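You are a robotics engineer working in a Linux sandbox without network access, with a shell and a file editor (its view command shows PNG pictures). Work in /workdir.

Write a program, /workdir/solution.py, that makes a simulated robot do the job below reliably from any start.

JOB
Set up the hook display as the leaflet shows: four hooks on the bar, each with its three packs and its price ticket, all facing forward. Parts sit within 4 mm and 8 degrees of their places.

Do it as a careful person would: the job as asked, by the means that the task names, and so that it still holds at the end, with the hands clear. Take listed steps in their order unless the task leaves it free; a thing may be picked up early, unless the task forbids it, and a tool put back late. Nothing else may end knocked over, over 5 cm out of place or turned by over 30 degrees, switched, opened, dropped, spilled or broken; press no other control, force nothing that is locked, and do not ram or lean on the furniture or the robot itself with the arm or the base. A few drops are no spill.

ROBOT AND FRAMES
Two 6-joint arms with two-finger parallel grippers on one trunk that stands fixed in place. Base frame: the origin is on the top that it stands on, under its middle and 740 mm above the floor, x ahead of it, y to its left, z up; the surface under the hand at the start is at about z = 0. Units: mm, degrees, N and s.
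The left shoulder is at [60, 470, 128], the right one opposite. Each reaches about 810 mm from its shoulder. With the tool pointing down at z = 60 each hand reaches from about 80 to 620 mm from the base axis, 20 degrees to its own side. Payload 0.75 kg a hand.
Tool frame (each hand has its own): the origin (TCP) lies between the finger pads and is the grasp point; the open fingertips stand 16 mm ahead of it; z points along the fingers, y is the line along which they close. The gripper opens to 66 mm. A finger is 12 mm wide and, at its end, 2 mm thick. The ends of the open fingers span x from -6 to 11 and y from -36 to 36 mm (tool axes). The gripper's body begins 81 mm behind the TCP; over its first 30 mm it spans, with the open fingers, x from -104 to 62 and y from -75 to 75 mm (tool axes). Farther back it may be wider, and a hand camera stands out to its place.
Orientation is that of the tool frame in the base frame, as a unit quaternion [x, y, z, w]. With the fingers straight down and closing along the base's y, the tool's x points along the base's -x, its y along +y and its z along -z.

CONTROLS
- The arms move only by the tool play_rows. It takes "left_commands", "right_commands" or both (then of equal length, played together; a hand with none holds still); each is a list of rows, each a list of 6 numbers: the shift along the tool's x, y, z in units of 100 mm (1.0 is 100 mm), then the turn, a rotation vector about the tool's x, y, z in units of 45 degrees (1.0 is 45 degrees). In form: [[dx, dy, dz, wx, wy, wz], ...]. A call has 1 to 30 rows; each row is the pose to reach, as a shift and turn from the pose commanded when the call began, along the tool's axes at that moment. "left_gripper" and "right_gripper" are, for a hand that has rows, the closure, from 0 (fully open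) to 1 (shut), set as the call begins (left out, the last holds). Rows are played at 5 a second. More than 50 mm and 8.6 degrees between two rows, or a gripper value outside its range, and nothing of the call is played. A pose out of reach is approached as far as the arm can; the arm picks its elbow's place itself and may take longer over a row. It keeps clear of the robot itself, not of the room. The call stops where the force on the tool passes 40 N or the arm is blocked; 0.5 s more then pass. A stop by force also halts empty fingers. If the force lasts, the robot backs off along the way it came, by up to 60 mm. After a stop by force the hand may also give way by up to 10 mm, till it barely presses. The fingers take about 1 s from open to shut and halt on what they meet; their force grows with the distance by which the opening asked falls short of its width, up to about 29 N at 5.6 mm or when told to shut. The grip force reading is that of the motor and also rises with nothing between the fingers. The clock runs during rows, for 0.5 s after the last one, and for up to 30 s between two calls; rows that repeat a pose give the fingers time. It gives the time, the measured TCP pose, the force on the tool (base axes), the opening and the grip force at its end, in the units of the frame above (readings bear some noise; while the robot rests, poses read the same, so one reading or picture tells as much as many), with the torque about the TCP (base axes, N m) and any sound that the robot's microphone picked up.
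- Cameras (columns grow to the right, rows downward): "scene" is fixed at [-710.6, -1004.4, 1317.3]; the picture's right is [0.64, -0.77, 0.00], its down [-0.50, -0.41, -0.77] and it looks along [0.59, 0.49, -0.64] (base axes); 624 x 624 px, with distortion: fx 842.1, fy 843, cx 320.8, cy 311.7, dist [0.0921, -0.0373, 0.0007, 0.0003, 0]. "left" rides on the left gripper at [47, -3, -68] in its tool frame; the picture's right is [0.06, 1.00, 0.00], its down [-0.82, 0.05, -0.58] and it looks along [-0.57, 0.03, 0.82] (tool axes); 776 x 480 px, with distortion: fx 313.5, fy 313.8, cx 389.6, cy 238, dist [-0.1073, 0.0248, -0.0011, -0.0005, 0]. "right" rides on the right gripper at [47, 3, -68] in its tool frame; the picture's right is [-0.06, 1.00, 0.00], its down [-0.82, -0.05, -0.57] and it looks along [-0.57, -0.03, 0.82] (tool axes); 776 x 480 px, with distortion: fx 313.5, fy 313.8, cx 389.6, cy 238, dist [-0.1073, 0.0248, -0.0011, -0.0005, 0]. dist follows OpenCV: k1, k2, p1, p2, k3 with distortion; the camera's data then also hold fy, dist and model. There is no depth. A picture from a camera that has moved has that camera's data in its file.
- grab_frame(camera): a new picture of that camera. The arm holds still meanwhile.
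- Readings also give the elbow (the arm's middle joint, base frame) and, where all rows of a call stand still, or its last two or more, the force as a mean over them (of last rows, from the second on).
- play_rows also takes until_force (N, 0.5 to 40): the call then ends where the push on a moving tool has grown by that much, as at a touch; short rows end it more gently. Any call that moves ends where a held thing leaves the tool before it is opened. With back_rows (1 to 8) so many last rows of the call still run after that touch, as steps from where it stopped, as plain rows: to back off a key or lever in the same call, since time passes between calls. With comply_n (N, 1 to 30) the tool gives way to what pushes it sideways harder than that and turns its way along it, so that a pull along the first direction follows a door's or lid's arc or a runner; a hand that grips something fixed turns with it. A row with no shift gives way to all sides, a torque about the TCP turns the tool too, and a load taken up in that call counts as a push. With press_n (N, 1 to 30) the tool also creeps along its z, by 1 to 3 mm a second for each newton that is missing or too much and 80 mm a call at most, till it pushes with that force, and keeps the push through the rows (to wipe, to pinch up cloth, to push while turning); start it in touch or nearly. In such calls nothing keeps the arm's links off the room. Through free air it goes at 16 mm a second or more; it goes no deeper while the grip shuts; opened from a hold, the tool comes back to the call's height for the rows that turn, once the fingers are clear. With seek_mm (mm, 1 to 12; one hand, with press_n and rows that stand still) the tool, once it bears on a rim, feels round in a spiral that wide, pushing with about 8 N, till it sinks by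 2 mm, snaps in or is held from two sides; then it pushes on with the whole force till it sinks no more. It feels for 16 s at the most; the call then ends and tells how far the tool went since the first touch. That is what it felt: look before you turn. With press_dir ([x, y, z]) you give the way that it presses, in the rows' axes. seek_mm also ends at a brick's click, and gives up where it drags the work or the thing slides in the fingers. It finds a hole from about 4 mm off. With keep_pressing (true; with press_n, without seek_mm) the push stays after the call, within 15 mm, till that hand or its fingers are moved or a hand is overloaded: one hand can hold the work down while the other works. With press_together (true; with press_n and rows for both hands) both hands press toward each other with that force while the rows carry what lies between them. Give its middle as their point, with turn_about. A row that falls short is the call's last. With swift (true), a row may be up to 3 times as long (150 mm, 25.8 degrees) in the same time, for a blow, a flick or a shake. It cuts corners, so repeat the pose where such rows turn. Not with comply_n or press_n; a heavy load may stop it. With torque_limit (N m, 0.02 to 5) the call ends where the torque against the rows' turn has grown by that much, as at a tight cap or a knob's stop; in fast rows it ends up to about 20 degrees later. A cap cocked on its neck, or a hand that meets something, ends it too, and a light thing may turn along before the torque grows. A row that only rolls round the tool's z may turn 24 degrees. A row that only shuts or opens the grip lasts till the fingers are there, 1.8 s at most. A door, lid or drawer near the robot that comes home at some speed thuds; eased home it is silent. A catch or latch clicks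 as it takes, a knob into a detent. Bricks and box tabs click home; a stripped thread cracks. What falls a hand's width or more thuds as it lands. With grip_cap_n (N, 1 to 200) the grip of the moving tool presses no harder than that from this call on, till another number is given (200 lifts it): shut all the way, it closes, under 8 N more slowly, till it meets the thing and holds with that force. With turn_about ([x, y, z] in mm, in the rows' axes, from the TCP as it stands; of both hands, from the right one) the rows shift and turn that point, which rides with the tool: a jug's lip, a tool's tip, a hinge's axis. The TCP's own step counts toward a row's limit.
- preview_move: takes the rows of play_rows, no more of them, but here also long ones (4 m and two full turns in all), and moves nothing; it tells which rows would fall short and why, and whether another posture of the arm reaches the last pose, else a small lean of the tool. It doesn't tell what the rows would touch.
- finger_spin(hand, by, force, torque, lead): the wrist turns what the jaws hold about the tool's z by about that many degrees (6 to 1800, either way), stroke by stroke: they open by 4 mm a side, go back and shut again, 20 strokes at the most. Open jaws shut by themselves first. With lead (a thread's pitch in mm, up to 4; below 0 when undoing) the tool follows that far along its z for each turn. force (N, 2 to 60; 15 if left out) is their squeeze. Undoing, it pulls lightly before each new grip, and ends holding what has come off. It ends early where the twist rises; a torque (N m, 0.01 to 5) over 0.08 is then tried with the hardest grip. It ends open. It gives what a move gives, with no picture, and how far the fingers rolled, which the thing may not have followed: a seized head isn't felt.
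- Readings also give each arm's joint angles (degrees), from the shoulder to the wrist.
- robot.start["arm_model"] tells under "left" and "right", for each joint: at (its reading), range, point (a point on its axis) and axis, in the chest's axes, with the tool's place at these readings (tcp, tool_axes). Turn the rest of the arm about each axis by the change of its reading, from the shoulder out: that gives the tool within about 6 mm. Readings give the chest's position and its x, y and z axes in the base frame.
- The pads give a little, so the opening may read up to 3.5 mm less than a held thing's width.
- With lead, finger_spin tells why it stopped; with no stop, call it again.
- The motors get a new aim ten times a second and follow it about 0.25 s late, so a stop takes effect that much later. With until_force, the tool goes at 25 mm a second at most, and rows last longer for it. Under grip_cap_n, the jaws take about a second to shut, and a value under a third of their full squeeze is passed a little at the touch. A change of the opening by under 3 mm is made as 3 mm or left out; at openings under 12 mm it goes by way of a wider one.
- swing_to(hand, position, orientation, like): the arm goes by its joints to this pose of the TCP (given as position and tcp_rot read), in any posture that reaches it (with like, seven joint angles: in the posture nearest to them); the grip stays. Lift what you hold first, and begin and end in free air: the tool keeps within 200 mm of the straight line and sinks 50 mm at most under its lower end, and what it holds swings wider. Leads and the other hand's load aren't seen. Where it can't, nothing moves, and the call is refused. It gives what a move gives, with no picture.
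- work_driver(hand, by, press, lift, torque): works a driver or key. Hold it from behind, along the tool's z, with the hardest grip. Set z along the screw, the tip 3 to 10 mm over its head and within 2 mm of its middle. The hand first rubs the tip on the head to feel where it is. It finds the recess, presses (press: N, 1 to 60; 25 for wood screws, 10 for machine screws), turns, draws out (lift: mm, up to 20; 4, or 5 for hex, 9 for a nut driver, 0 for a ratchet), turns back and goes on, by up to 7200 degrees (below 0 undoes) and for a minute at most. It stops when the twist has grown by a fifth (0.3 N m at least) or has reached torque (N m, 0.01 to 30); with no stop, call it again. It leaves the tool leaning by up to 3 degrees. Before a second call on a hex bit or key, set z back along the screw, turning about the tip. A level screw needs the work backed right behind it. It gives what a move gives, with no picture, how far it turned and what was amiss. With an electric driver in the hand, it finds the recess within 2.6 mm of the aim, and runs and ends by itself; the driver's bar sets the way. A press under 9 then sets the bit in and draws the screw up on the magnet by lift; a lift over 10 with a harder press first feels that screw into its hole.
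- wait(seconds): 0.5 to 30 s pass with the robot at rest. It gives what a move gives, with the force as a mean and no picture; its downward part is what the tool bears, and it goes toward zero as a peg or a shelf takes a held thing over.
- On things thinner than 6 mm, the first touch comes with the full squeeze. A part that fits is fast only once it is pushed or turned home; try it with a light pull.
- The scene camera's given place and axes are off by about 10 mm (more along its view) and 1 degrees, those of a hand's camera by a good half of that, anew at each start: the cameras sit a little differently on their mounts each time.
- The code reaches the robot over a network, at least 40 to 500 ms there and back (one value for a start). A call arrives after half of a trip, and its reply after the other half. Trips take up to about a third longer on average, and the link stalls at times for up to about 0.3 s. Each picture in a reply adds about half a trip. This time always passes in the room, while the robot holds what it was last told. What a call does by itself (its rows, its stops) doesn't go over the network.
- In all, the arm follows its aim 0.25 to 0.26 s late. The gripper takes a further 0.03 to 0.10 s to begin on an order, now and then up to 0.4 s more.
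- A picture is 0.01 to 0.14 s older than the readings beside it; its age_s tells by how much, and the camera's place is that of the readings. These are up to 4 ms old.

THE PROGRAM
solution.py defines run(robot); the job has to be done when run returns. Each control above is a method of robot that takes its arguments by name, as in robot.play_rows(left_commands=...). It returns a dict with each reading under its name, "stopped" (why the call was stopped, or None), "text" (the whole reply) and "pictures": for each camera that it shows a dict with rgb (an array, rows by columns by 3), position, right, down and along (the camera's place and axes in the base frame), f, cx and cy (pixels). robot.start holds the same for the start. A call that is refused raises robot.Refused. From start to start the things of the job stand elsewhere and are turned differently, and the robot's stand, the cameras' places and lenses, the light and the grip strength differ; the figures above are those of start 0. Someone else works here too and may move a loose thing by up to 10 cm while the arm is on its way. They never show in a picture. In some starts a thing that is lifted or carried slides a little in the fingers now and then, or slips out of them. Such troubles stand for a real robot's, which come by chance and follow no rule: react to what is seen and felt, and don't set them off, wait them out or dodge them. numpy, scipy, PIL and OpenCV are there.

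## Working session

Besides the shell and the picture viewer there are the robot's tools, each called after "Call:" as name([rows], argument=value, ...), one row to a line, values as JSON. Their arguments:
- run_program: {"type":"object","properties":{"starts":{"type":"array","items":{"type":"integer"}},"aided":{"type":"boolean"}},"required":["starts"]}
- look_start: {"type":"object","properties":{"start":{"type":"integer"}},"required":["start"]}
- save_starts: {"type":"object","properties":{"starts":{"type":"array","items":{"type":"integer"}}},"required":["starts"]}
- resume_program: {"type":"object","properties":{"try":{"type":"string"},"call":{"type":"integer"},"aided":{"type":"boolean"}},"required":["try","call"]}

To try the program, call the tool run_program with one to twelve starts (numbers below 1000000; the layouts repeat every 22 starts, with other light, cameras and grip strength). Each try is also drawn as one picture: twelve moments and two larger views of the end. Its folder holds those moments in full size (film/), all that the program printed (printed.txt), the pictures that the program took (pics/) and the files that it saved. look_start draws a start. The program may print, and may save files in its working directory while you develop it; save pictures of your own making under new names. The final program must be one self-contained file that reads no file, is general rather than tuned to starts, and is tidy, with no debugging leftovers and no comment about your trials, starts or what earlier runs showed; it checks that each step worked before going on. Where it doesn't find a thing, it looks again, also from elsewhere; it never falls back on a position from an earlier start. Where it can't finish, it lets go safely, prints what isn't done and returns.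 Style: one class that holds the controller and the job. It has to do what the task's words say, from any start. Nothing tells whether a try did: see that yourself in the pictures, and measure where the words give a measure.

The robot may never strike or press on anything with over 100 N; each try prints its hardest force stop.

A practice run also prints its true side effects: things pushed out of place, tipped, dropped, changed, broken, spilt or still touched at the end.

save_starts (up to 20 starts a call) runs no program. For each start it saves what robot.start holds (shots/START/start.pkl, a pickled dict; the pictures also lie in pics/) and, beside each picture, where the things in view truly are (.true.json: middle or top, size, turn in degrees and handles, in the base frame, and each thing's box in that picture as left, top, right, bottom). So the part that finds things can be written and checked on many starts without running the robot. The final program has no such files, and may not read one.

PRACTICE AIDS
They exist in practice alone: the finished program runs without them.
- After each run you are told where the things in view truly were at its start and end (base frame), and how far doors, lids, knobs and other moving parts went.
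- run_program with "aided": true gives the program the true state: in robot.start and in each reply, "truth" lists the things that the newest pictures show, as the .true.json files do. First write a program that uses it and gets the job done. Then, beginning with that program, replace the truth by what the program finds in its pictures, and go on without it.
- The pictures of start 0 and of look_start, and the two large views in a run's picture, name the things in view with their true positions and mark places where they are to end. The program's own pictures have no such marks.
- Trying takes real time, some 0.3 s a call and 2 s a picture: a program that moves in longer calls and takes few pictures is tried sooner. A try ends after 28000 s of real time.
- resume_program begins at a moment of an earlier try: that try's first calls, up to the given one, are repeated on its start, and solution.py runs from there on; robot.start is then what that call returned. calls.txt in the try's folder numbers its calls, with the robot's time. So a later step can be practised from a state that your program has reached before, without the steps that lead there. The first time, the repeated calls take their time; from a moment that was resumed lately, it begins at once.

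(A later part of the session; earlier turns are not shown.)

```bash
cd /workdir && cat src/c_vision.py
```

```text
# ------------------------------------------------------------------------------------- pictures

class View:
    """A picture without distortion, turned upright, and the pose of the camera that took it."""

    maps = {}
    numbers = itertools.count()

    def __init__(self, picture):
        height, width = picture['rgb'].shape[:2]
        self.size = np.array([int(width * 1.16), int(height * 1.1)])
        self.f = picture['f']
        self.centre = (self.size - 1) / 2
        key = (picture['f'], picture['cx'], picture['cy'])
        if key not in View.maps:
            lens = np.array([[self.f, 0, picture['cx']], [0, picture.get('fy', self.f), picture['cy']], [0, 0, 1]])
            plain = np.array([[-self.f, 0, self.centre[0]], [0, -self.f, self.centre[1]], [0, 0, 1]])
            u, v = cv2.initUndistortRectifyMap(lens, np.array(picture.get('dist', np.zeros(5)), float),
                                               None, plain, tuple(self.size), cv2.CV_32FC1)
            View.maps[key] = u, v, (u > 2) & (u < width - 3) & (v > 2) & (v < height - 3)
        u, v, self.valid = View.maps[key]
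        self.rgb = cv2.remap(np.ascontiguousarray(picture['rgb']), u, v, cv2.INTER_CUBIC,
                             borderMode=cv2.BORDER_REPLICATE)
        self.smooth = cv2.GaussianBlur(self.rgb.astype(np.float32), (0, 0), 0.8)
        self.pose = camera_pose(picture)
        self.pivot = np.zeros(3)
        self.anchor, self.spread = self.pose, None
        self.riders = []  # (shape, pose in the camera's frame) of what moves with the camera
        self.number, self.located = next(View.numbers), False
        self._ridges = {}
        hue, saturation, value = cv2.split(cv2.cvtColor(self.smooth / 255, cv2.COLOR_RGB2HSV))
        coloured = self.valid & (saturation * value > 0.075)
        self.tint = {colour: coloured & (abs(wrap(hue - middle)) < span) & (saturation > least)
                     for colour, (middle, span, _, least) in HUES.items()}
        self.paint = {colour: tint & (saturation > HUES[colour][2]) for colour, tint in self.tint.items()}

    loosen = Body.loosen

    def gradients(self, image):
        """Twice the direction of the edge at each pixel, as cosine and sine, and its strength."""
        gx, gy = (cv2.Sobel(image, -1, *d, scale=0.125) for d in ((1, 0), (0, 1)))
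        total = np.ones((1, 3), np.float32)
        c, s = cv2.transform(gx * gx - gy * gy, total), cv2.transform(2 * gx * gy, total)
        energy = cv2.magnitude(c, s) + 1e-6
        floor = (2.0 + 0.022 * cv2.transform(image, total / 3)) ** 2
        return c / energy, s / energy, energy / (energy + floor)

    def ridges(self, shrink):
        """For eight directions, a shrunk map of how near an edge of that direction is."""
        if shrink not in self._ridges:
            base = 2 if shrink > 2 else 1
            image = self.smooth if base == 1 else cv2.resize(self.smooth, None, fx=0.5, fy=0.5,
                                                             interpolation=cv2.INTER_AREA)
            c, s, strength = self.gradients(image)
            width = shrink // base
            maps = []
            for a in np.arange(8) * np.pi / 4:
                agree = np.maximum(c * math.cos(a) + s * math.sin(a) - 0.6, 0) * 2.5
                spread = cv2.dilate(strength * agree, np.ones((width | 1,) * 2, np.uint8))
                small = cv2.resize(spread, tuple(self.size // shrink), interpolation=cv2.INTER_AREA)
                small = cv2.GaussianBlur(small, (0, 0), 0.7)
                small -= 0.7 * cv2.blur(small, (11, 11))
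                maps.append(cv2.copyMakeBorder(small, 1, 1, 1, 1, cv2.BORDER_CONSTANT))
            self._ridges[shrink] = np.array(maps)
        return self._ridges[shrink]

    def ridge_score(self, pixels, normals, shrink):
        """How well pixels with these normals lie on edges."""
        maps = self.ridges(shrink)
        high, wide = maps.shape[1:]
        direction = np.rint(np.arctan2(normals[..., 1], normals[..., 0]) * (8 / np.pi)).astype(np.int32) % 8
        u = np.clip((pixels[..., 0] + 0.5) / shrink + 1, 0, wide - 1).astype(np.int32)
        v = np.clip((pixels[..., 1] + 0.5) / shrink + 1, 0, high - 1).astype(np.int32)
        return maps.ravel()[(direction * high + v) * wide + u]

    @property
    def eye(self):
        return self.pose[:3, 3]

    def project(self, points):
        """Pixels and depths of points."""
        local = (points - self.eye) @ self.pose[:3, :3]
        depth = local[..., 2]
        return local[..., :2] / np.maximum(depth, 1)[..., None] * self.f + self.centre, depth

    def rays(self, pixels):
        flat = (np.asarray(pixels, float) - self.centre) / self.f
        return np.concatenate([flat, np.ones(flat.shape[:-1] + (1,))], -1) @ self.pose[:3, :3].T

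    def on_level(self, pixels, z):
        rays = self.rays(pixels)
        return self.eye + rays * ((z - self.eye[2]) / np.minimum(rays[..., 2:], -1e-3))

    def surfaced(self, body):
        """The pose of a body, moved along the line of sight if it would else be sunk in the table."""
        away = body.middle - self.eye
        return shifted(body.pose, away / min(away[2], -30) * max(-lowest([(body.shape, body.pose)]), 0))

    def read(self, image, pixels, outside=0):
        """The values of an image at the nearest pixels."""
        at = np.rint(np.clip(pixels, -1, self.size)).astype(int)
        inside = ((at >= 0) & (at < self.size)).all(-1)
        at = np.clip(at, 0, self.size - 1)
        return np.where(inside, image[at[..., 1], at[..., 0]], outside)

    def hidden(self, points, bodies, own=None):
        """Which points lie behind the bodies or behind what rides with the camera."""
        hidden = np.zeros(len(points), bool)
        rays = points - self.eye
        length = np.linalg.norm(rays, axis=1)
        rays = rays / length[:, None]
        placed = [(b.shape, b.pose, -0.15 if b is own else 0.4) for b in bodies]
        placed += [(shape, self.pose @ at, 0.8) for shape, at in self.riders]
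        for shape, at, margin in placed:
            to = apply(at, shape.middle) - self.eye
            ahead = np.clip(rays @ to, 0, length)
            near = ~hidden & (to @ to - 2 * ahead * (rays @ to) + ahead ** 2 < (shape.radius + 1) ** 2)
            if near.any():
                back = inverse(at)
                hidden[near] = shape.hides(apply(back, self.eye), apply(back, points[near]), margin)
        return hidden

    def edges(self, body, others=(), gap=3.0):
        """Indices of a body's edge samples in sight, about a gap of pixels apart, and which of
        them lie on its outline."""
        shape = body.shape
        eye = apply(inverse(body.pose), self.eye)
        index = np.flatnonzero(shape.real)
        to_eye = eye - shape.points[index]
        facing = np.einsum('nkj,nj->nk', shape.sides[index], to_eye) > 0
        outline = facing[:, 0] != facing[:, 1]
        keep = np.where(shape.rounded[index], outline, facing.any(1))
        index, outline = index[keep], outline[keep]
        points = apply(body.pose, shape.points[index])
        pixels, depth = self.project(points)
        ahead = self.project(points + shape.along[index] @ body.pose[:3, :3].T * shape.spacing)[0]
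        keep = ((depth > 15) & (self.read(self.valid, pixels) > 0)
                & (shape.rank[index] * gap < np.linalg.norm(ahead - pixels, axis=1)))
        index, outline, points = index[keep], outline[keep], points[keep]
        keep = ~self.hidden(points, [body] + [b for b in others if b is not body], body)
        return index[keep], outline[keep]

    def trace(self, body, index):
        """Points, pixels and outward picture normals of edge samples."""
        shape, rotation = body.shape, body.pose[:3, :3]
        points = apply(body.pose, shape.points[index])
        across = np.cross(points - self.eye, shape.along[index] @ rotation.T)
        across *= np.where((across * (shape.sides[index].sum(1) @ rotation.T)).sum(1) < 0, -1, 1)[:, None]
        return points, self.project(points)[0], unit(across @ self.pose[:3, :2])

    def rim(self, body, others=(), gap=3.0):
        """The same for the samples in sight on a body's outline."""
        index, outline = self.edges(body, others, gap)
        return self.trace(body, index[outline])

    def search(self, pixels, normals, reach):
        """Offset along each normal to the likeliest edge within reach, and that edge's strength."""
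        half = int(np.ceil(reach)) + 2
        steps = np.arange(-half, half + 1)
        line = pixels[:, None] + normals[:, None] * steps[:, None]
        along = np.c_[normals[:, 1], -normals[:, 0]][:, None] * 1.3
        strips = [cv2.remap(self.smooth, (line + k * along).astype(np.float32), None, cv2.INTER_LINEAR,
                            borderMode=cv2.BORDER_REPLICATE) for k in (-1, 0, 1)]
        mean = sum(strips) / 3
        across = np.linalg.norm(mean[:, 2:] - mean[:, :-2], axis=2) / 2
        askew = np.linalg.norm(strips[2] - strips[0], axis=2)[:, 1:-1] / 2.6
        slope = np.maximum(across - askew, 0) / (2.0 + 0.022 * mean[:, 1:-1].mean(2))
        peak = (across[:, 1:-1] >= across[:, :-2]) & (across[:, 1:-1] > across[:, 2:])
        strength = slope[:, 1:-1] ** 2 / (1 + slope[:, 1:-1] ** 2) * peak
        best = (strength * (1 + 0.1 * np.log1p(slope[:, 1:-1]))
                * np.exp(-(steps[2:-2] / reach) ** 2)).argmax(1)
        rows = np.arange(len(pixels))
        before, top, after = (across[rows, best + k] for k in range(3))
        fine = np.clip((before - after) / np.minimum(2 * (before - 2 * top + after), -1e-6), -0.5, 0.5)
        return steps[2:-2][best] + fine, strength[rows, best]

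    def agreement(self, body, others):
        """The samples in sight on a body's outline, and how surely (0 to 1) each lies on an edge."""
        points, pixels, normals = self.rim(body, others)
        if not len(pixels):
            return points, np.zeros(0)
        offset, strength = self.search(pixels, normals, 2.0)
        return points, (abs(offset) < 1.5) * np.minimum(strength / 0.5, 1)

    def support(self, body, others=()):
        """The share of a body's outline that lies on edges, and how many samples are in sight."""
        found = self.agreement(body, others)[1]
        return found.sum() / max(len(found), 1), len(found)

    def sees(self, body, points, normals, others):
        """Which points on a body's surface face the camera, which are in sight, and their pixels."""
        eye = apply(inverse(body.pose), self.eye)
        facing = (unit(eye - points) * normals).sum(1) > 0.15
        facing[facing] = ~body.shape.hides(eye, points[facing], -0.15)
        points = apply(body.pose, points)
        pixels, depth = self.project(points)
        seen = facing & (depth > 15) & (self.read(self.valid, pixels) > 0)
        seen[seen] = ~self.hidden(points[seen], [b for b in others if b is not body])
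        return facing, seen, pixels

    def rate(self, kind, poses, shrink, paint):
        """How well the edges, and a blurred mask of its colour, show a part at each of many poses."""
        shape, index = kind.shape, kind.sample
        local = (inverse(self.pose) @ poses)[:, :3].astype(np.float32)
        eyes = -np.einsum('nji,nj->ni', local[:, :, :3], local[:, :, 3])

        def facing(points, normals):
            return eyes @ normals.T.astype(np.float32) > (points * normals).sum(1)

        def placed(vectors, weight, n, m):
            return (local @ np.c_[vectors, np.full(len(vectors), weight)].T.astype(np.float32))[n, :, m]

        one, other = (facing(shape.points[index], shape.sides[index, k]) for k in (0, 1))
        n, m = np.nonzero(np.where(shape.rounded[index], one != other, one | other))
        points, along = placed(shape.points[index], 1, n, m), placed(shape.along[index], 0, n, m)
        flat = points[:, :2] / np.maximum(points[:, 2:], 1)
        normals = (along[:, :2] - flat * along[:, 2:])[:, ::-1] * np.float32([1, -1])
        found = self.ridge_score(flat * self.f + self.centre, normals, shrink)
        score = np.bincount(n, found * np.minimum(np.hypot(*normals.T), 1), len(poses)) / len(n) * len(poses)
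        if paint is not None:
            plain = np.flatnonzero(~kind.printed)[::4]
            n, m = np.nonzero(facing(kind.skin[plain], kind.normals[plain]))
            points = placed(kind.skin[plain], 1, n, m)
            found = self.read(paint, points[:, :2] / np.maximum(points[:, 2:], 1) * self.f + self.centre)
            score += 0.5 * np.bincount(n, found, len(poses)) / (np.bincount(n, None, len(poses)) + 2)
        return score

    def guesses(self, kind, pixels, rests, paint, dice, count=4000):
        """The few poses, best first, in which a part that rests in one of these ways on the table
        and covers some of these pixels matches the picture best."""
        def spun(poses, degrees):
            out = poses.copy()
            out[:, :3, :3] = Rotation.from_rotvec(degrees, degrees=True).as_matrix() @ poses[:, :3, :3]
            out[:, :3, 3] += (poses[:, :3, :3] - out[:, :3, :3]) @ kind.shape.middle
            return out

        poses = spun(rests[dice.integers(len(rests), size=count)], np.outer(dice.uniform(0, 360, count), Z))
        marks = kind.skin[~kind.printed] if kind.colour else kind.shape.points[kind.shape.real]
        marks = np.einsum('nij,nj->ni', poses[:, :3, :3], dice.choice(marks, count)) + poses[:, :3, 3]
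        poses[:, :3, 3] += self.on_level(dice.choice(pixels, count), marks[:, 2:]) - marks
        scale = np.median((poses[:, :3, 3] - self.eye) @ self.pose[:3, 2]) / self.f
        tumbling = len(rests) > 10
        ends = np.c_[[kind.shape.low, kind.shape.high], [1, 1]]
        for shrink, blur in ((8, 7), (8, 4), (4, 3), (4, 2), (2, 0)):
            order = np.argsort(-self.rate(kind, poses, shrink, paint))[:300]
            spots = (poses[order] @ ends.T).reshape(len(order), -1)
            leaders = []
            for k in range(len(order)):
                if (np.linalg.norm(spots[leaders] - spots[k], axis=1) > (blur or 5) * 1.5 * scale).all():
                    leaders.append(k)
                    if len(leaders) == 24:
                        break
            poses = poses[order[leaders]]
            if blur:
                step = 0.6 * blur * scale
                jitter = dice.normal(size=(len(poses) * 40, 6)) * [1, 1, 0.3, 0.2, 0.2, 1.5]
                if tumbling:
                    jitter = dice.normal(size=jitter.shape) * [1, 1, 1, 3, 3, 1.5]
                tried = spun(np.repeat(poses, 40, 0), jitter[:, 3:] * step)
                tried[:, :3, 3] += jitter[:, :3] * step
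                poses = np.vstack([poses, tried])
        return poses

    def silhouette(self, placed, grow=0):
        """Mask of the pixels that the given (shape, pose) pairs cover."""
        mask = np.zeros(self.size[::-1], np.uint8)
        for shape, at in placed:
            local = inverse(self.pose) @ at
            for solid in shape.solids:
                corners = apply(local, solid.corners)
                front = corners[:, 2] > 8
                if not front.any():
                    continue
                if not front.all():
                    a, b = corners[front][:, None], corners[~front][None]
                    cut = a + (b - a) * ((a[..., 2:] - 8) / (a[..., 2:] - b[..., 2:]))
                    corners = np.vstack([corners[front], cut.reshape(-1, 3)])
                pixels = corners[:, :2] / corners[:, 2:] * self.f + self.centre
                cv2.fillConvexPoly(mask, cv2.convexHull((pixels * 8).astype(np.int32)), 1, shift=3)
        if grow:
            kernel = cv2.getStructuringElement(cv2.MORPH_ELLIPSE, (2 * abs(grow) + 1,) * 2)
            mask = cv2.dilate(mask, kernel) if grow > 0 else cv2.erode(mask, kernel)
        return mask > 0


def fit(views, bodies, others=(), reaches=(8, 5, 3, 2, 2), gap=3.0):
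    """Moves the loosened views and bodies till the bodies' edges lie on those in the pictures."""
    loose = [item for item in (*views, *bodies) if item.spread is not None]
    slot = {id(item): slice(6 * k, 6 * k + 6) for k, item in enumerate(loose)}
    everything = list(bodies) + [b for b in others if b not in bodies]
    normal_matrix = np.zeros((6 * len(loose),) * 2)
    for reach in reaches:
        matches = []
        for view, body in itertools.product(views, bodies):
            if view.spread is None and body.spread is None:
                continue
            index, outline = view.edges(body, everything, gap)
            if len(index) > 3:
                _, pixels, normals = view.trace(body, index)
                offset, strength = view.search(pixels, normals, reach)
                matches.append((view, body, body.shape.points[index], normals,
                                (pixels * normals).sum(1) + offset, strength * np.where(outline, 1, 0.7)))
        for scale in (0.6 * reach, 0.4 * reach, 0.3 * reach):
            normal_matrix = np.zeros((6 * len(loose),) * 2)
            pull = np.zeros(6 * len(loose))
            for item in loose:
                k = slot[id(item)]
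                normal_matrix[k, k] = np.diag(item.spread ** -2.0)
                pull[k] = difference(item.anchor, item.pose, item.pivot) / item.spread ** 2
            for view, body, local, normals, found, strength in matches:
                points = apply(body.pose, local)
                pixels, depth = view.project(points)
                miss = found - (pixels * normals).sum(1)
                weight = strength / (1 + (miss / scale) ** 2) ** 2 / (0.6 * reach) ** 2
                lean = -((pixels - view.centre) * normals).sum(1) / view.f
                slope = np.c_[normals, lean] @ view.pose[:3, :3].T * (view.f / np.maximum(depth, 10))[:, None]
                rows = [(slot[id(item)], sign * np.c_[slope, np.radians(
                            np.cross(points - apply(item.pose, item.pivot), slope))])
                        for item, sign in ((view, -1), (body, 1)) if item.spread is not None]
                for k, a in rows:
                    pull[k] += a.T @ (weight * miss)
                    for j, b in rows:
                        normal_matrix[k, j] += a.T @ (weight[:, None] * b)
            step = np.linalg.solve(normal_matrix, pull)
            for item in loose:
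                item.pose = nudged(item.pose, step[slot[id(item)]], apply(item.pose, item.pivot))
    doubt = np.linalg.inv(normal_matrix)
    for item in loose:
        item.doubt = doubt[slot[id(item)], slot[id(item)]]


def hunt(view, item, bodies, others=(), tries=3):
    """Searches the spread of a loosened item (the view or one body) for the pose that the picture
    supports best, and leaves the item there. Returns that support."""
    everything = list(bodies) + [b for b in others if b not in bodies]
    dice = np.random.default_rng(0)
    traces = [view.trace(b, view.edges(b, everything, 4.0)[0]) for b in bodies]
    points, pixels, normals = (np.vstack([t[k] for t in traces]) for k in range(3))
    if len(points) < 10:
        return 0.0
    keep = dice.permutation(len(points))[:260]
    points, pixels, normals = points[keep], pixels[keep], normals[keep]
    start, pivot = item.pose, apply(item.pose, item.pivot)
    sign = -0.1 if item is view else 0.1
    motion = np.array([(view.project(apply(nudged(np.eye(4), sign * e, pivot), points))[0] - pixels) * 10
                       for e in np.eye(6)])
    effect = np.einsum('kni,ni->kn', motion, normals)
    effect = effect @ effect.T / len(points)
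    offset = difference(start, item.anchor, item.pivot)
    steps = np.vstack([np.zeros(6), dice.normal(size=(2500, 6)) * item.spread - offset])
    for shrink, blur in ((8, 7), (8, 4), (4, 3), (4, 2), (2, 1.2), (2, 0)):
        moved = pixels.astype(np.float32) + (steps @ motion.reshape(6, -1)).astype(np.float32).reshape(
            len(steps), -1, 2)
        score = view.ridge_score(moved, normals, shrink).mean(1)
        score -= 0.003 * (((steps + offset) / item.spread) ** 2).sum(1)
        leaders = []
        for k in np.argsort(-score)[:400]:
            gaps = steps[k] - np.array(leaders).reshape(-1, 6)
            if (np.einsum('ni,ij,nj->n', gaps, effect, gaps) > (blur or 3) ** 2).all():
                leaders.append(steps[k])
                if len(leaders) == 20:
                    break
        steps = np.array(leaders)
        if blur:
            scatter = np.linalg.inv(np.diag(3 / item.spread ** 2) + 4 * effect / blur ** 2)
            jitter = dice.multivariate_normal(np.zeros(6), scatter, (len(steps), 70))
            steps = np.vstack([steps, (steps[:, None] + jitter).reshape(-1, 6)])
    held = [(x, x.spread) for x in (view, *bodies) if x is not item]
    for x, _ in held:
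        x.spread = None
    results = []
    for step in steps[:tries]:
        item.pose = nudged(start, step, pivot)
        fit([view], bodies, others, (5, 3, 2, 2))
        found = np.array([view.support(b, everything) for b in bodies])
        total = found[:, 0] @ found[:, 1]
        stray = ((difference(item.pose, item.anchor, item.pivot) / item.spread) ** 2).sum()
        share = total / max(found[:, 1].sum(), 1)
        results.append((total / (found[:, 1].sum() + 20) - 0.003 * stray, share, item.pose, item.doubt))
    for x, spread in held:
        x.spread = spread
    _, share, item.pose, item.doubt = max(results, key=lambda r: r[0])
    return share
```

```bash
cd /workdir && cat src/d_bench.py
```

```text
# ---------------------------------------------------------------------------------------- bench

class Bench:
    """What the pictures have shown of the table and all that stands on it."""

    def __init__(self, origin, arms, dice):
        self.origin, self.arms, self.dice = origin, arms, dice
        self.stand = Body(STAND, pose(origin))
        self.fixtures, self.leeway = {}, {}
        for name, (shape, offset, leeway) in FIXTURES.items():
            self.fixtures[name] = Body(shape, pose(origin + offset))
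            self.leeway[name] = np.array([leeway, leeway, 0.5, 0.1, 0.1, leeway / 5])
        self.fixed = [self.stand, *self.fixtures.values(), Body(WALL, pose(origin)), Body(MAST, np.eye(4))]
        self.fixed += [Body(SOCKET, pose(arm.shoulder * [1, 1, 0])) for arm in arms]
        self.bounds = [Body(NEIGHBOURS, pose(origin))] + [Body(SELF_GUARD, body.pose) for body in self.fixed[-2:]]
        self.display = Body(DISPLAY, pose(origin))
        self.middle = X * (origin[0] - 215)  # where both hands reach well
        self.steps = display_slots(origin)
        self.slots = [slot for step in self.steps for slot in step]
        self.parts = []
        self.corners = TABLE + origin[:2]
        cells = np.mgrid[tuple(slice(low + 20, high, 25) for low, high in self.corners.T)].reshape(2, -1).T
        cells = np.c_[cells, np.full(len(cells), 20)]
        for body in self.fixed:
            cells = cells[body.shape.distance(apply(inverse(body.pose), cells)) > 3]
        self.cells, self.unseen = cells, np.ones(len(cells))

    @staticmethod
    def find_stand(view, wrist):
        """The stand's origin, or None. Its lean in the picture is put down to a turn of the wrist."""
        found = []
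        for x, y in itertools.product(range(350, 501, 50), range(-160, 161, 40)):
            stand = Body(STAND, pose((x, y, 0))).loosen([18, 18, 14, 3, 3, 3])
            share = hunt(view, stand, [stand], tries=1)
            found.append((share * min(view.support(stand)[1] / 350, 1), stand.pose))
            if found[-1][0] > 0.8:
                break
        share, at = max(found, key=lambda entry: entry[0])
        return (wrist + (at[:3, 3] - wrist) @ at[:3, :3]) * [1, 1, 0] if share > 0.55 else None

    def missing(self):
        """The kinds of which too few parts are known for sure."""
        return [kind for kind, count in COUNTS.items() if sum(p.kind is kind and p.trusted for p in self.parts) < count]

    def loose(self):
        return [part for part in self.parts if not part.placed]

    def covered(self, slot):
        """Whether a part hangs on a slot's hook, or a pack in front of its pack."""
        return any(other.filled and (other.hook is slot or other.hook and other.kind is slot.kind
                                     and other.place[0] < slot.place[0]) for other in self.slots)

    def is_open(self, slot):
        """Whether a slot is empty and can be filled."""
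        return not slot.filled and (slot.hook is None or slot.hook.filled and not self.covered(slot))

    def astray(self):
        """The slots whose parts should be set right, first those that make room for the others."""
        slots = [slot for slot in self.slots if slot.filled and slot.adjustments < 3 and slot.astray(self.covered(slot))]
        return sorted(slots, key=lambda slot: np.sign(slot.error()[0]) * slot.nominal[0, 3])

    def doubt_all(self):
        """Has every part looked at once more."""
        for part in self.parts:
            part.doubt_left, part.looks = 0.26, 2

    def things(self, *without):
        """All bodies but the arms, what they hold, and those named."""
        without += tuple(arm.load for arm in self.arms)
        return [body for body in self.fixed + self.parts if body not in without]

    def obstacles(self, *without):
        """The same, and the spaces that a hand has to stay out of."""
        return self.things(*without) + self.bounds

    def lasting(self, part):
        """The obstacles, other than a part, that cannot be cleared away."""
        return [body for body in self.obstacles(part) if body not in self.parts or body.slot or body.kind.name == 'ticket']

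    def on_table(self, points):
        return ((points[..., :2] > self.corners[0] + 5) & (points[..., :2] < self.corners[1] - 5)).all(-1)

    def forget(self, part):
        self.parts.remove(part)
        if part.slot:
            part.slot.part = None
        distance = np.linalg.norm((self.cells - part.middle)[:, :2], axis=1)
        self.unseen = np.maximum(self.unseen, np.exp(-(distance / (150 if part.trusted else 50)) ** 2))

    def study(self, view, arm):
        """Learns from a picture where the camera and the things are."""
        bodies = self.things()
        for other in self.arms:
            bodies += other.bodies()[-2:] if other is arm else other.bodies()
        self.locate(view, arm, bodies)
        if view.located:
            self.locate_fixtures(view, bodies)
        for other in self.arms:
            if other is not arm and other.load:
                self.watch(view, other)
        for part in sorted(self.parts, key=lambda p: np.linalg.norm(p.middle - view.eye)):
            if part in bodies and not self.review(view, part, bodies):
                self.forget(part)
                bodies.remove(part)
        if self.missing():
            puzzling = self.discover(view, bodies)
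            self.unseen *= 1 - self.coverage(view, self.cells, bodies) * np.where(
                view.read(puzzling, view.project(self.cells)[0]), 0.5, 0.97)
        missing = self.missing()
        self.parts = [part for part in self.parts if part.trusted or part.kind in missing]
        if not missing:
            self.unseen[:] = 0.02

    def find_in_hand(self, view, arm):
        """Measures how the load sits between the fingers. Returns how well the picture bears that out.
        A ticket that is held by its faces shows only its edge, and so only how its plane lies."""
        own = copy.copy(view)
        own.pose = arm.mount
        grip, best = arm.grip, 0.0
        part = Part(arm.load.kind, None)
        part.pivot, part.front = apply(grip.tool, FINGERTIP - 6 * Z), arm.load.front
        spreads = ([2, 0.7, 2, 1.5, 3, 1.5], [4, 1, 6, 3, 10, 3], [7, 2, 10, 10, 25, 10])
        if part.kind.name == 'ticket' and grip.width < 6:
            spreads = ([0.01, 0.5, 0.01, 1, 0.01, 1],)
        for level, spread in enumerate(spreads):
            for share in (0, 1, 0.5) if grip.hold else (0,):
                if level < 2 or best < 0.7:
                    part.pose = inverse(between(grip.tool, grip.other, share))
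                    hunt(own, part.loosen(spread), [part])
                    share, match = self.judge(own, part, [])
                    if share > 0.1 and match > best + 0.04 * max(level, 1):
                        best, found = match, part.pose
        if best > 0.45:
            part.pose = found
            self.read_print(own, part, [])
            grip.tool, arm.load.front = inverse(part.pose), part.front
        return best

    def watch(self, view, arm):
        """Measures an arm's load in a picture that the other hand took."""
        part, bodies = arm.load, self.things() + arm.bodies()[1:]
        before, across = part.pose, abs(arm.tool[:3, 1])
        slop = 0.5 if view.located and arm.view.located else 3
        for size in (1.5, 7):
            if self.judge(view, part, bodies)[0] > 0.3:
                spread = np.r_[size * np.sqrt(1 - across ** 2) + slop, 1.5 * size * across + 0.7 + slop / 2]
                hunt(view, part.loosen(spread), [part], bodies)
                part.spread = None
                if self.judge(view, part, bodies)[1] > 0.7 - size / 60:
                    arm.grip.tool, part.seen = inverse(part.pose) @ arm.tool, view.number
                    return
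                part.pose = before

    def locate(self, view, arm, bodies):
        """Finds the camera's true pose from the stand, if enough of that is in sight."""
        marks = [self.stand] + [self.fixtures[name] for name in ('rail', 'rack') if self.leeway[name][:2].max() < 2]
        if sum(view.support(mark, bodies)[1] for mark in marks) < 70:
            return
        slopes = arm.error_slopes(arm.read)
        spread = np.hypot(1.5 * np.sqrt(np.diag(slopes @ arm.errors.doubt @ slopes.T)), [1.5] * 3 + [0.3] * 3)
        view.pivot = inverse(arm.mount)[:3, 3]
        view.loosen(spread)
        support = hunt(view, view, marks, bodies, tries=2)
        stray = np.linalg.norm(difference(view.pose, view.anchor, view.pivot) / spread)
        view.located = support > 0.55 and stray < 5
        if view.located:
            arm.calibrate(view.pose @ inverse(arm.mount), view.doubt)
        else:
            view.pose = view.anchor
        view.spread = None

    def locate_fixtures(self, view, bodies):
        """Narrows down where the rail, the ticket rack and the leaflet stand."""
        for name, body in self.fixtures.items():
            leeway, before = self.leeway[name], body.pose
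            if leeway[:2].max() > 1.5 and view.support(body, bodies)[1] > 90:
                if hunt(view, body.loosen(leeway), [body], bodies) > 0.7:
                    blur = np.sqrt(np.diag(view.doubt))[:3].max() * np.array([1, 1, 0, 0, 0, 0.2])
                    self.leeway[name] = np.minimum(leeway, 3 * np.sqrt(np.diag(body.doubt)) + blur + 0.3)
                else:
                    body.pose = before
                body.spread = None

    @staticmethod
    def coverage(view, points, bodies):
        """How well a view shows each point: 1 near and in plain sight, 0 hidden."""
        pixels, depth = view.project(points)
        seen = (depth > 40) & (abs(pixels - view.centre) < view.centre * [0.85, 0.88]).all(1)
        worth = np.clip((700 - np.linalg.norm(points - view.eye, axis=1)) / 250, 0, 1) * seen
        seen = worth > 0
        worth[seen] *= ~view.hidden(points[seen], bodies)
        return worth

    @staticmethod
    def judge(view, part, bodies):
        """The share of a part that is in sight, and how well (0 to 1) the picture bears it out."""
        kind = part.kind
        facing, seen, pixels = view.sees(part, kind.skin, kind.normals, bodies)
        if seen.sum() < 8:
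            return 0.0, 0.0
        points, found = view.agreement(part, bodies)
        support = found.sum() / max(len(found), 1)
        if kind.colour:
            paint = view.read((view.tint if kind.name == 'pack' else view.paint)[kind.colour], pixels)
            painted = max(paint[which].sum() / (which.sum() + 0.5) for which in (seen, seen & ~kind.printed))
            support = min(support + 0.1, painted + (0.05 if kind.name == 'pack' else 0.45), (support + painted) / 2 + 0.05)
        else:
            head = found[apply(inverse(part.pose), points)[:, 0] > -PLATE - 1]
            support = min(support, (head.sum() + 3) / (len(head) + 3) + 0.15)
        return seen.sum() / facing.sum() * min(len(found) / 25, 1), support

    def review(self, view, part, bodies):
        """Follows a known part in a new picture. False if it is not there any more."""
        distance = np.linalg.norm(part.middle - view.eye)
        if distance > 650 or view.project(part.middle)[1] < 0:
            return True
        share, _ = self.judge(view, part, bodies)
        if share < (0.08 if distance < 220 and part.nearest == np.inf else 0.3):
            return True
        before, results = part.pose, []
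        if part.slot:
            rest = part.slot.rest() @ (HALF_TURN if before[0, 0] < 0 else np.eye(4))
            anchors = [(shifted(rest, (before - rest)[:3, 3] * (part.kind.play[:3] > 1.5)), part.kind.play)]
        else:
            anchors = [(rest, np.array([4, 4, 1.2, 1, 1, 3.5])) for rest in self.rests_near(part)]
        if not anchors or part.slot:
            anchors.append((before, np.array([3, 3, 3, 4, 4, 4])))
        for widely, (anchor, spread) in itertools.product((False, True), anchors):
            if results and max(results)[0] > (0.6 if part.slot else 0.7 if widely else 1):
                break
            part.pose = anchor
            if not widely:
                fit([view], [part.loosen(spread)], bodies, (min(3 + 900 / distance, 9), 4, 2, 2))
            elif share > 0.45 and distance < 500:
                hunt(view, part.loosen(1.7 * spread), [part], bodies)
            else:
                break
            share, match = self.judge(view, part, bodies)
            results.append((match - 0.05 * widely - 0.06 * (anchor is before), len(results), share, match, part.pose))
        share, match, found = max(results)[2:]
        part.pose, part.spread = before, None
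        range_ = distance / max(share, 0.1)
        if match > 0.55:
            if range_ < 1.3 * part.nearest + 60:
                part.pose, part.nearest = found, range_
                part.pose = view.surfaced(part) if part.kind.name == 'ticket' else found
            if part.slot is None or not part.placed:
                self.read_print(view, part, bodies)
            part.seen = view.number
            part.doubt_left *= 1 - 0.85 * np.clip((match - 0.5) * 4, 0, 1) * np.clip((750 - range_) / 350, 0, 1)
            if part.placed and view.located and range_ < 550:
                part.slot.record(found)
        if not part.trusted and part.slot is None:
            return match > 0.6 or share < 0.6 or range_ > 1.2 * part.nearest
        if match > 0.4 or share < 0.75 or distance > 450:
            return True
        if part.slot and part.trusted:
            part.question()
            return True
        return False

    def floor(self, point):
        """The shift from the table up to what lies under a point."""
        rack = self.fixtures['rack']
        return pose(RACK.high * Z * (abs(apply(inverse(rack.pose), point)) < RACK.high)[:2].all())

    def sockets(self):
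        return [self.fixtures['rack'].pose @ pose(place) for place in RACK_SOCKETS]

    def rests_near(self, part):
        """The poses near that of a part in which it would rest on the table or in the rack."""
        found = [at for socket in self.sockets() for at in (socket, socket @ HALF_TURN)
                 if part.kind.name == 'ticket' and np.linalg.norm(difference(at, part.pose)) < 14]
        if found:
            return found
        for rest, twin in itertools.product(part.kind.rests, (np.eye(4), HALF_TURN)[:2 if part.kind.colour else 1]):
            rest = self.floor(part.middle) @ rest @ twin
            if angle(rest[2, :3], part.pose[2, :3]) < 13 and abs(rest[2, 3] - part.pose[2, 3]) < 10:
                spin = part.pose[:3, :3] @ rest[:3, :3].T
                at = pose(rotation=turn(Z * bearing(spin[:2, 0] + spin[1::-1, 1] * [1, -1]))) @ rest
                at = shifted(at, (part.middle - apply(at, part.shape.middle)) * [1, 1, 0])
                if not any(np.allclose(at, other) for other in found):
                    found.append(at)
        return found

    @staticmethod
    def read_print(view, part, bodies):
        """Tells a part's coloured front from its pale back, and turns its pose round if need be."""
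        kind = part.kind
        if kind.colour is None:
            return
        face = kind.skin[kind.printed]
        inner = kind.printed & ((kind.skin > face.min(0) + 5) & (kind.skin < face.max(0) - 5))[:, 1:].all(1)
        _, seen, pixels = view.sees(part, kind.skin[inner], kind.normals[inner], bodies)
        if seen.sum() > 15:
            painted = view.read(view.paint[kind.colour], pixels[seen]).mean() / (0.3 if kind.name == 'pack' else 0.12)
            area = cv2.contourArea(cv2.convexHull(pixels[seen].astype(np.float32)))
            part.front -= kind.normals[inner][seen][0, 0] * np.clip(painted - 1, -1, 1) * min(area / 600, 2)
        if part.front < 0:
            part.pose, part.front = part.pose @ HALF_TURN, -part.front

    def discover(self, view, bodies):
        """Looks for the missing parts. Returns a mask of what stays unexplained."""
        grid = np.stack(np.meshgrid(*map(np.arange, view.size)), -1)[::4, ::4]
        riders = view.silhouette([(shape, view.pose @ at) for shape, at in view.riders], 5)
        puzzling = np.zeros(view.valid.shape, bool)

        def over_table(level):
            points = view.on_level(grid, level)
            near = self.on_table(points) & (np.linalg.norm(points - view.eye, axis=-1) < 680)
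            return cv2.resize(near.astype(np.uint8), tuple(view.size)) > 0

        def covered(which, grow):
            return view.silhouette([(b.shape, b.pose) for b in which], grow)

        self.try_seats(view, bodies)
        for colour in COLOURS:
            kinds = [kind for kind in self.missing() if kind.colour == colour]
            if kinds:
                twins = [b for b in bodies if isinstance(b, Part) and b.kind.colour == colour]
                mask = (view.paint[colour] & over_table(40) & ~riders & ~covered(twins, 5)
                        & ~covered([self.fixtures['leaflet']], 3))
                puzzling |= self.explain(view, mask, kinds, bodies)
        if HOOKS in self.missing():
            paint = cv2.dilate(np.any(list(view.paint.values()), 0).astype(np.uint8), np.ones((9, 9))) > 0
            mask = ((view.gradients(view.smooth)[2] > 0.45) & view.valid & over_table(0) & ~riders & ~paint
                    & ~covered(bodies, 6))
            puzzling |= self.explain(view, mask, [HOOKS], bodies)
        return cv2.dilate(puzzling.astype(np.uint8), np.ones((15, 15))) > 0

    def admit(self, view, part, bodies):
        share, _ = self.judge(view, part, bodies)
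        part.nearest, part.seen = np.linalg.norm(part.middle - view.eye) / share, view.number
        self.read_print(view, part, bodies)
        part.pose = view.surfaced(part)
        self.parts.append(part)
        bodies.append(part)

    def try_seats(self, view, bodies):
        """Looks for missing parts in the sockets of the rack and in the empty slots."""
        tickets = list(TICKETS.values())
        seats = [(at, tickets, None) for at in self.sockets()]
        for slot in self.slots:
            if slot.part is None and (slot.hook is None or slot.hook.filled):
                seats += [(shifted(slot.rest(), X * by), tickets if slot.kind in tickets else [slot.kind], slot)
                          for by in ((0, -7, 7, -14) if slot.kind.name == 'pack' else (0,))]
        for at, kinds, slot in seats:
            for kind in (kind for kind in kinds if kind in self.missing()):
                part = Part(kind, at)
                if np.linalg.norm(part.middle - view.eye) > 520 or self.judge(view, part, bodies)[0] < 0.6 or \
                        any(np.linalg.norm(part.middle - other.middle) < 15 for other in self.parts):
                    break
                fit([view], [part.loosen([2.5, 2.5, 1, 1, 2, 1.5])], bodies, (6, 4, 2, 2))
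                part.spread = None
                if self.judge(view, part, bodies)[1] > 0.68:
                    part.front = 1.5
                    if slot:
                        part.leave(slot)
                    self.admit(view, part, bodies)

    def explain(self, view, mask, kinds, bodies):
        """Adds the parts that account for the blobs of a mask. Returns the blobs that are left."""
        count, labels = cv2.connectedComponents(cv2.dilate(mask.astype(np.uint8), np.ones((7, 7))))
        sizes = np.bincount(labels[mask], minlength=count)
        left = np.zeros_like(mask)
        for label in np.argsort(-sizes)[:6]:
            for _ in range(3):
                blob = mask & (labels == label)
                pixels = np.argwhere(blob)[:, ::-1]
                if len(pixels) < 50:
                    break
                scale = (view.on_level(pixels.mean(0), 30) - view.eye) @ view.pose[:3, 2] / view.f
                if len(pixels) * scale ** 2 < 170 if kinds[0].colour else np.ptp(pixels, axis=0).max() * scale < 25:
                    break
                part = self.identify(view, mask, pixels, kinds, bodies)
                if part is None:
                    left |= blob
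                    break
                self.admit(view, part, bodies)
                mask = mask & ~view.silhouette([(part.shape, part.pose)], 5)
        return left

    def identify(self, view, mask, pixels, kinds, bodies):
        """The part that best accounts for some pixels of a mask, or None. It is first taken to rest
        in its usual way, then in another, and at last to lean on something."""
        paint = cv2.GaussianBlur(mask.astype(np.float32), (0, 0), 2)
        near = np.linalg.norm(view.on_level(pixels.mean(0), 30) - view.eye) < 430
        tumbled = Rotation.random(400, rng=self.dice).as_matrix()
        room, floor, found = Room(self.things()), self.floor(view.on_level(pixels.mean(0), RACK.high[2])), []
        for stage, count in enumerate((3000, 6000, 12000)[:2 + near]):
            for kind in kinds:
                rests = kind.rests[(kind.rests[:, 2, :3] @ kind.rests[0, 2, :3] > 0.9) == (stage == 0)]
                if stage == 2:
                    rests = np.array([grounded(kind.shape, rotation) for rotation in tumbled])
                if not len(rests):
                    continue
                guesses = view.guesses(kind, pixels, floor @ rests, paint if kind.colour else None, self.dice, count)
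                for at in guesses[:3 + stage]:
                    part = Part(kind, at).loosen([6, 6, 2, 2, 3, 10] if stage < 2 else [10] * 6)
                    fit([view], [part], bodies, (5, 3, 2, 2))
                    part.spread = None
                    share, match = self.judge(view, part, bodies)
                    outline = view.silhouette([(part.shape, part.pose)], 3)
                    accounted = (mask & outline).sum() / min(len(pixels), outline.sum() * (0.4 if kind.colour else 0.3) + 1)
                    gaps = [distance for distance, body in room.gaps([(part.shape, part.pose)], 6) if body]
                    if (share > (0.55, 0.75, 0.8)[stage] and match > (0.64, 0.68, 0.72)[stage] and accounted > 0.5
                            and self.on_table(part.middle) and min(gaps, default=0) > -7 and (gaps or stage < 2)
                            and all(np.linalg.norm(part.pose[:3, 3] - other.pose[:3, 3]) > 20 for other in self.parts)):
                        found.append((match + 0.3 * (mask & outline).sum() / len(pixels) - 0.04 * stage, match, part))
            if found and max(match for _, match, _ in found) > 0.8:
                break
        return max(found, key=lambda entry: entry[0])[2] if found else None
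```

```bash
cd /workdir && cat src/e_plan.py
```

```text
# ------------------------------------------------------------------------------------- planning

class Station:
    """A place where a part is taken up, put down or handed over, with the part's poses on the way there."""

    def __init__(self, shape, way, bodies, slot=None, cost=0, taking=None):
        self.shape, self.way, self.bodies, self.slot, self.cost = shape, way, bodies, slot, cost
        self.taking = taking  # the other hand's move
        self.strain, self.access = functools.cache(self.strain), functools.cache(self.access)

    def rooms(self):
        """The surroundings, and the part by itself."""
        return Room(self.bodies), Room([Body(self.shape, self.way[-1])])

    def strain(self, arm, grip):
        """A quick measure of how near the arm would come to its limits."""
        ends = [arm.joints(at @ grip.tool) for at in (self.way[0], self.way[-1])]
        slack, elbow = min(map(arm.slack, ends)), min(joints[2] for joints in ends)
        return max(1 - slack / 14, 0) + max(2 - elbow / 18, 0) ** 2 if slack > -6 else np.inf

    def access(self, arm, grip, needed=2.0):
        """What the lack of room costs, and the tool's pose from which the open hand comes in."""
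        tool = self.way[-1] @ grip.tool
        held = self.sweep(arm, [at @ grip.tool for at in self.way[::-1]], grip.width, self.rooms[0], needed)
        if held >= 0:
            for far, back in itertools.product((48, 28), (-tool[:3, 2], unit(Z - tool[:3, 2]), Z)):
                outside = shifted(tool, back * far)
                empty = self.sweep(arm, [tool, outside], grip.opening, self.rooms[0], needed)
                if empty >= 0 and self.frees([tool, outside], grip.opening, needed):
                    return 2.5 * (1 - min(held, empty)) ** 2 + (48 - far) / 40, outside
        return np.inf, None

    def way_in(self, arm, grip):
        """That pose, or None; once the move is under way, less room will do."""
        return next((outside for needed in (2.0, -1.0)
                     if (outside := self.access(arm, grip, needed)[1]) is not None), None)

    def frees(self, tools, width, needed):
        """Whether the open hand passes the part along some poses."""
        return all(self.rooms[1].clear(hand(tool, width), needed) for tool in stepped(tools, 10))

    def admits(self, arm, tool):
        """Whether the arm, from its elbow to the middle line of its hand, fits at a pose."""
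        return (arm.slack(arm.joints(tool) * [1, 1, 1, 1, 1, 0]) > -4
                and self.rooms[0].clear([(SPINE, tool)] + arm.links(tool, 0)[3:], -1))

    def rate(self, arm, grip):
        """A measure, in mm, of the room that a grip leaves; below zero where there is none."""
        tool, least, lacking = self.way[-1] @ grip.tool, 13.0, 0.0
        for at in (tool, self.way[0] @ grip.tool, shifted(tool, tool[:3, 2] * -28)):
            if grip.skew > grip.hold.skew or lacking < -40 or not self.admits(arm, at):
                return -np.inf
            links, slack = arm.links(at, grip.opening), arm.slack(arm.joints(arm.reading_for(at)))
            gaps = [distance for distance, _ in self.rooms[0].gaps(links, 13)] + [4 * slack - 3]
            if at is tool:
                gaps += [4 * distance - 5 for distance, body in self.rooms[1].gaps(links[:3], 4.5) if body]
            least, lacking = min(least, *gaps), lacking + sum(min(distance, 0) for distance in gaps)
        return least + 0.3 * lacking - 0.1 * grip.skew

    def polish(self, arm, grip, step, dice):
        """The rating of the best grip found within some degrees of a given one, and that grip."""
        best = self.rate(arm, grip)
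        for _ in range(25):
            tried = grip.hold.grip(np.clip(grip.shares + dice.normal(size=3) * step / 25, 0, 1),
                                   turn(dice.normal(size=3) * step) @ grip.tool[:3, :3])
            if (worth := self.rate(arm, tried)) > best:
                best, grip = worth, tried
        return best, grip

    def improvise(self, arm, holds, dice):
        """Searches all ways to pinch the part for those that leave an arm the most room."""
        found = []
        for axes in Rotation.random(9000, rng=dice).as_matrix():
            hold, shares = holds[dice.integers(len(holds))], dice.uniform(size=3)
            if len(found) < 2400 and self.way[-1][2, :3] @ axes[:, 2] < 0 and \
                    self.admits(arm, self.way[-1] @ hold.grip(shares, axes).tool):
                grips = [hold.grip(shares, axes @ turn(Z * roll)) for roll in range(0, 360, 20)]
                found += [(self.rate(arm, grip), grip) for grip in grips]
        for count, step in ((24, 7), (12, 4), (6, 2.5), (6, 1.2)):
            found = [self.polish(arm, grip, step, dice)
                     for worth, grip in sorted(found, key=lambda entry: -entry[0])[:count] if worth > -np.inf]
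        return [grip for worth, grip in found if worth > -2]

    @staticmethod
    def sweep(arm, tools, width, room, needed):
        """The room that the arm has along some poses: 1 is ample, below 0 too little."""
        least, before = 11.0, None
        for tool in stepped(tools, 17):
            joints = arm.reach(tool, needed)
            if joints is None or before is not None and abs(joints - before).max() > 20:
                return -1
            least, before = room.clearance(arm.links(tool, width), least), joints
            if least < needed:
                return -1
        return (least - needed) / (11 - needed)


def way_up(part, bodies):
    """The poses by which a part comes free of some bodies, from the last one back to where it is;
    None if it is caught in the stand."""
    if part.slot:
        way = part.slot.way()
        return [shifted(part.pose, (at - way[-1])[:3, 3]) for at in way]
    room = Room(bodies)
    needed = min(room.clearance([(part.shape, part.pose)], 5) - 1.5, 3)
    sideways = [turn(Z * (bearing(part.pose[:3, 0]) + a)) @ X * far
                for far in (40, 80, 130) for a in (0, 180, 45, -45, 90, -90, 135, -135)]
    for steps in [[Z * 25]] + [[step + Z * 25, step + Z * 9, (unit(step) + Z) * 9] for step in sideways]:
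        way = [shifted(part.pose, step) for step in steps] + [part.pose]
        if all(room.clear([(part.shape, at)], needed + 0.5 * min(at[2, 3] - part.pose[2, 3], 6))
               for at in stepped(way, 8)[:-1]):
            return way
    way = [shifted(part.pose, Z * 25), part.pose]
    return None if any(body.shape is STAND for _, body in room.gaps([(part.shape, way[0])], 0) if body) else way


Move = collections.namedtuple('Move', 'cost arm part grip stations')  # the first station is its goal


def feasible(moves, most=None, spent=frozenset()):
    """Yields the moves that can be made, with their full cost, roughly from the cheapest on. It tries
    so many at the most, and none whose goal is spent."""
    bounds = [move.cost + sum(s.strain(move.arm, move.grip) for s in move.stations) for move in moves]
    for k in itertools.islice((k for k in np.argsort(bounds) if spent.isdisjoint(moves[k].stations)), most):
        move, cost = moves[k], bounds[k]
        for station in move.stations:
            if cost < np.inf:
                cost += station.access(move.arm, move.grip)[0]
        if cost < np.inf:
            yield move._replace(cost=cost)


def cheapest(moves, among=8):
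    return min(itertools.islice(feasible(moves), among), key=lambda move: move.cost, default=None)


def travel_length(a, b):
    """About how far the hand goes between two sets of joint angles."""
    return np.linalg.norm((a - b) * [9, 9, 7, 4, 5, 4], axis=-1)


def detours(arm, start, goal, dice):
    """Joint angles by way of which a route may lead."""
    nodes = []
    for end in (start, goal):
        tool = arm.frames(end)[5]
        inward = unit((arm.shoulder - tool[:3, 3]) * [1, 1, 0])
        steps = [Z * up + back for up in (50, 110, 170) for back in (0, 70 * inward)]
        steps += [-70 * X, -70 * X + 90 * Z, -80 * tool[:3, 2]]
        nodes += [arm.joints(shifted(tool, step)) for step in steps]
        nodes += [end - [0, back, 0, 0, 0, 0] for back in (12, 30)]
    for share in dice.uniform(size=30):
        nodes.append(np.clip(start + (goal - start) * share + dice.normal(size=6) * [18, 12, 16, 20, 18, 25]
                             - [0, 18, 0, 0, 0, 0], *arm.limits.T))
    return [joints for joints in nodes if arm.slack(joints) >= 0]


def height(placed):
    """How high the hand and its load are, up to where nothing is in their way."""
    return min(lowest(placed[:-4]), HEADROOM)


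def escape(arm, joints, room, dice, margin, climb):
    """Joint angles that lead in small steps out of a tight place, always toward more room."""
    def cramp(tool):
        joints = arm.joints(tool)
        slack, placed = arm.slack(joints), arm.laden(joints)
        if slack < min(arm.slack(path[0]), 0) or abs(joints - path[-1]).max() > 15:
            return np.inf
        return sum((24 - distance) ** 4 for distance, _ in room.gaps(placed, 24)) / 2000 - climb * height(placed)

    path, step = [joints], np.r_[Z, 0, 0, 0]
    for _ in range(24):
        tool, placed = arm.frames(path[-1])[5], arm.laden(path[-1])
        if room.clear(placed, margin) and (climb < 0.2 or height(placed) == HEADROOM):
            break
        for scatter in (0.8, 0.4, 0.2):
            steps = unit(np.vstack([step, step + dice.normal(size=(12, 6)) * scatter]))
            tools = [nudged(tool, step * [14, 14, 14, 3, 3, 3], tool[:3, 3]) for step in steps]
            best = np.argmin(cramps := [cramp(at) for at in tools])
            step = steps[best]
        if cramps[best] < cramp(tool):
            path.append(arm.joints(tools[best]))
    return path


def connect(arm, start, goal, room, dice, margin):
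    """Joint angles that lead to a goal clear of everything, and above the loose things if that can
    be; None if none are found."""
    def passable(i, j):
        count = int(lengths[i, j] / (1.5 * margin)) + 1
        for share in sorted(np.arange(1, count + 1) / count, key=lambda s: s * 7.3 % 1):
            joints = nodes[i] + (nodes[j] - nodes[i]) * share
            placed = arm.laden(joints)
            needed = min(margin, *(at_ends - 1.5 + 0.1 * travel_length(joints, nodes[:2])))
            if height(placed) < min(heights[i], heights[j]) - 12 or not room.clear(placed, needed):
                return False
        return True

    nodes = np.array([start, goal] + detours(arm, start, goal, dice))
    placings = [arm.laden(joints) for joints in nodes]
    at_ends = np.array([room.clearance(placed, 30) for placed in placings[:2]])
    keep = [k for k, placed in enumerate(placings) if k < 2 or room.clear(placed, margin)]
    nodes, heights = nodes[keep], np.array([height(placings[k]) for k in keep])
    places = np.array([placings[k][-5][1][:2, 3] for k in keep])
    low = np.minimum((HEADROOM - heights) / 40, 2)
    lengths = travel_length(nodes[:, None], nodes[None])
    costs = lengths + 90 + 1.5 * (low[:, None] + low) * np.linalg.norm(places[:, None] - places, axis=2)
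    checked = set()
    for _ in range(60):
        previous = dijkstra(costs, indices=1, return_predecessors=True)[1]
        if previous[0] < 0:
            break
        path = [0]
        while path[-1] != 1:
            path.append(previous[path[-1]])
        for i, j in zip(path, path[1:]):
            if (i, j) not in checked and not passable(i, j):
                costs[i, j] = costs[j, i] = np.inf
                break
            checked.add((i, j))
        else:
            return list(nodes[path[1:]])
    return None


def route(arm, start, goal, room, dice):
    """The same, begun and ended in small steps where there is little room."""
    for margin, climb in ((20, 0.05), (12, 0.1), (20, 0.3), (12, 0.3), (6, 0.3)):
        out, back = (escape(arm, end, room, dice, 9 + 30 * climb, climb) for end in (start, goal))
        middle = connect(arm, out[-1], back[-1], room, dice, margin)
        if middle is not None:
            return out[1:] + middle + back[-2::-1]
    return None
```

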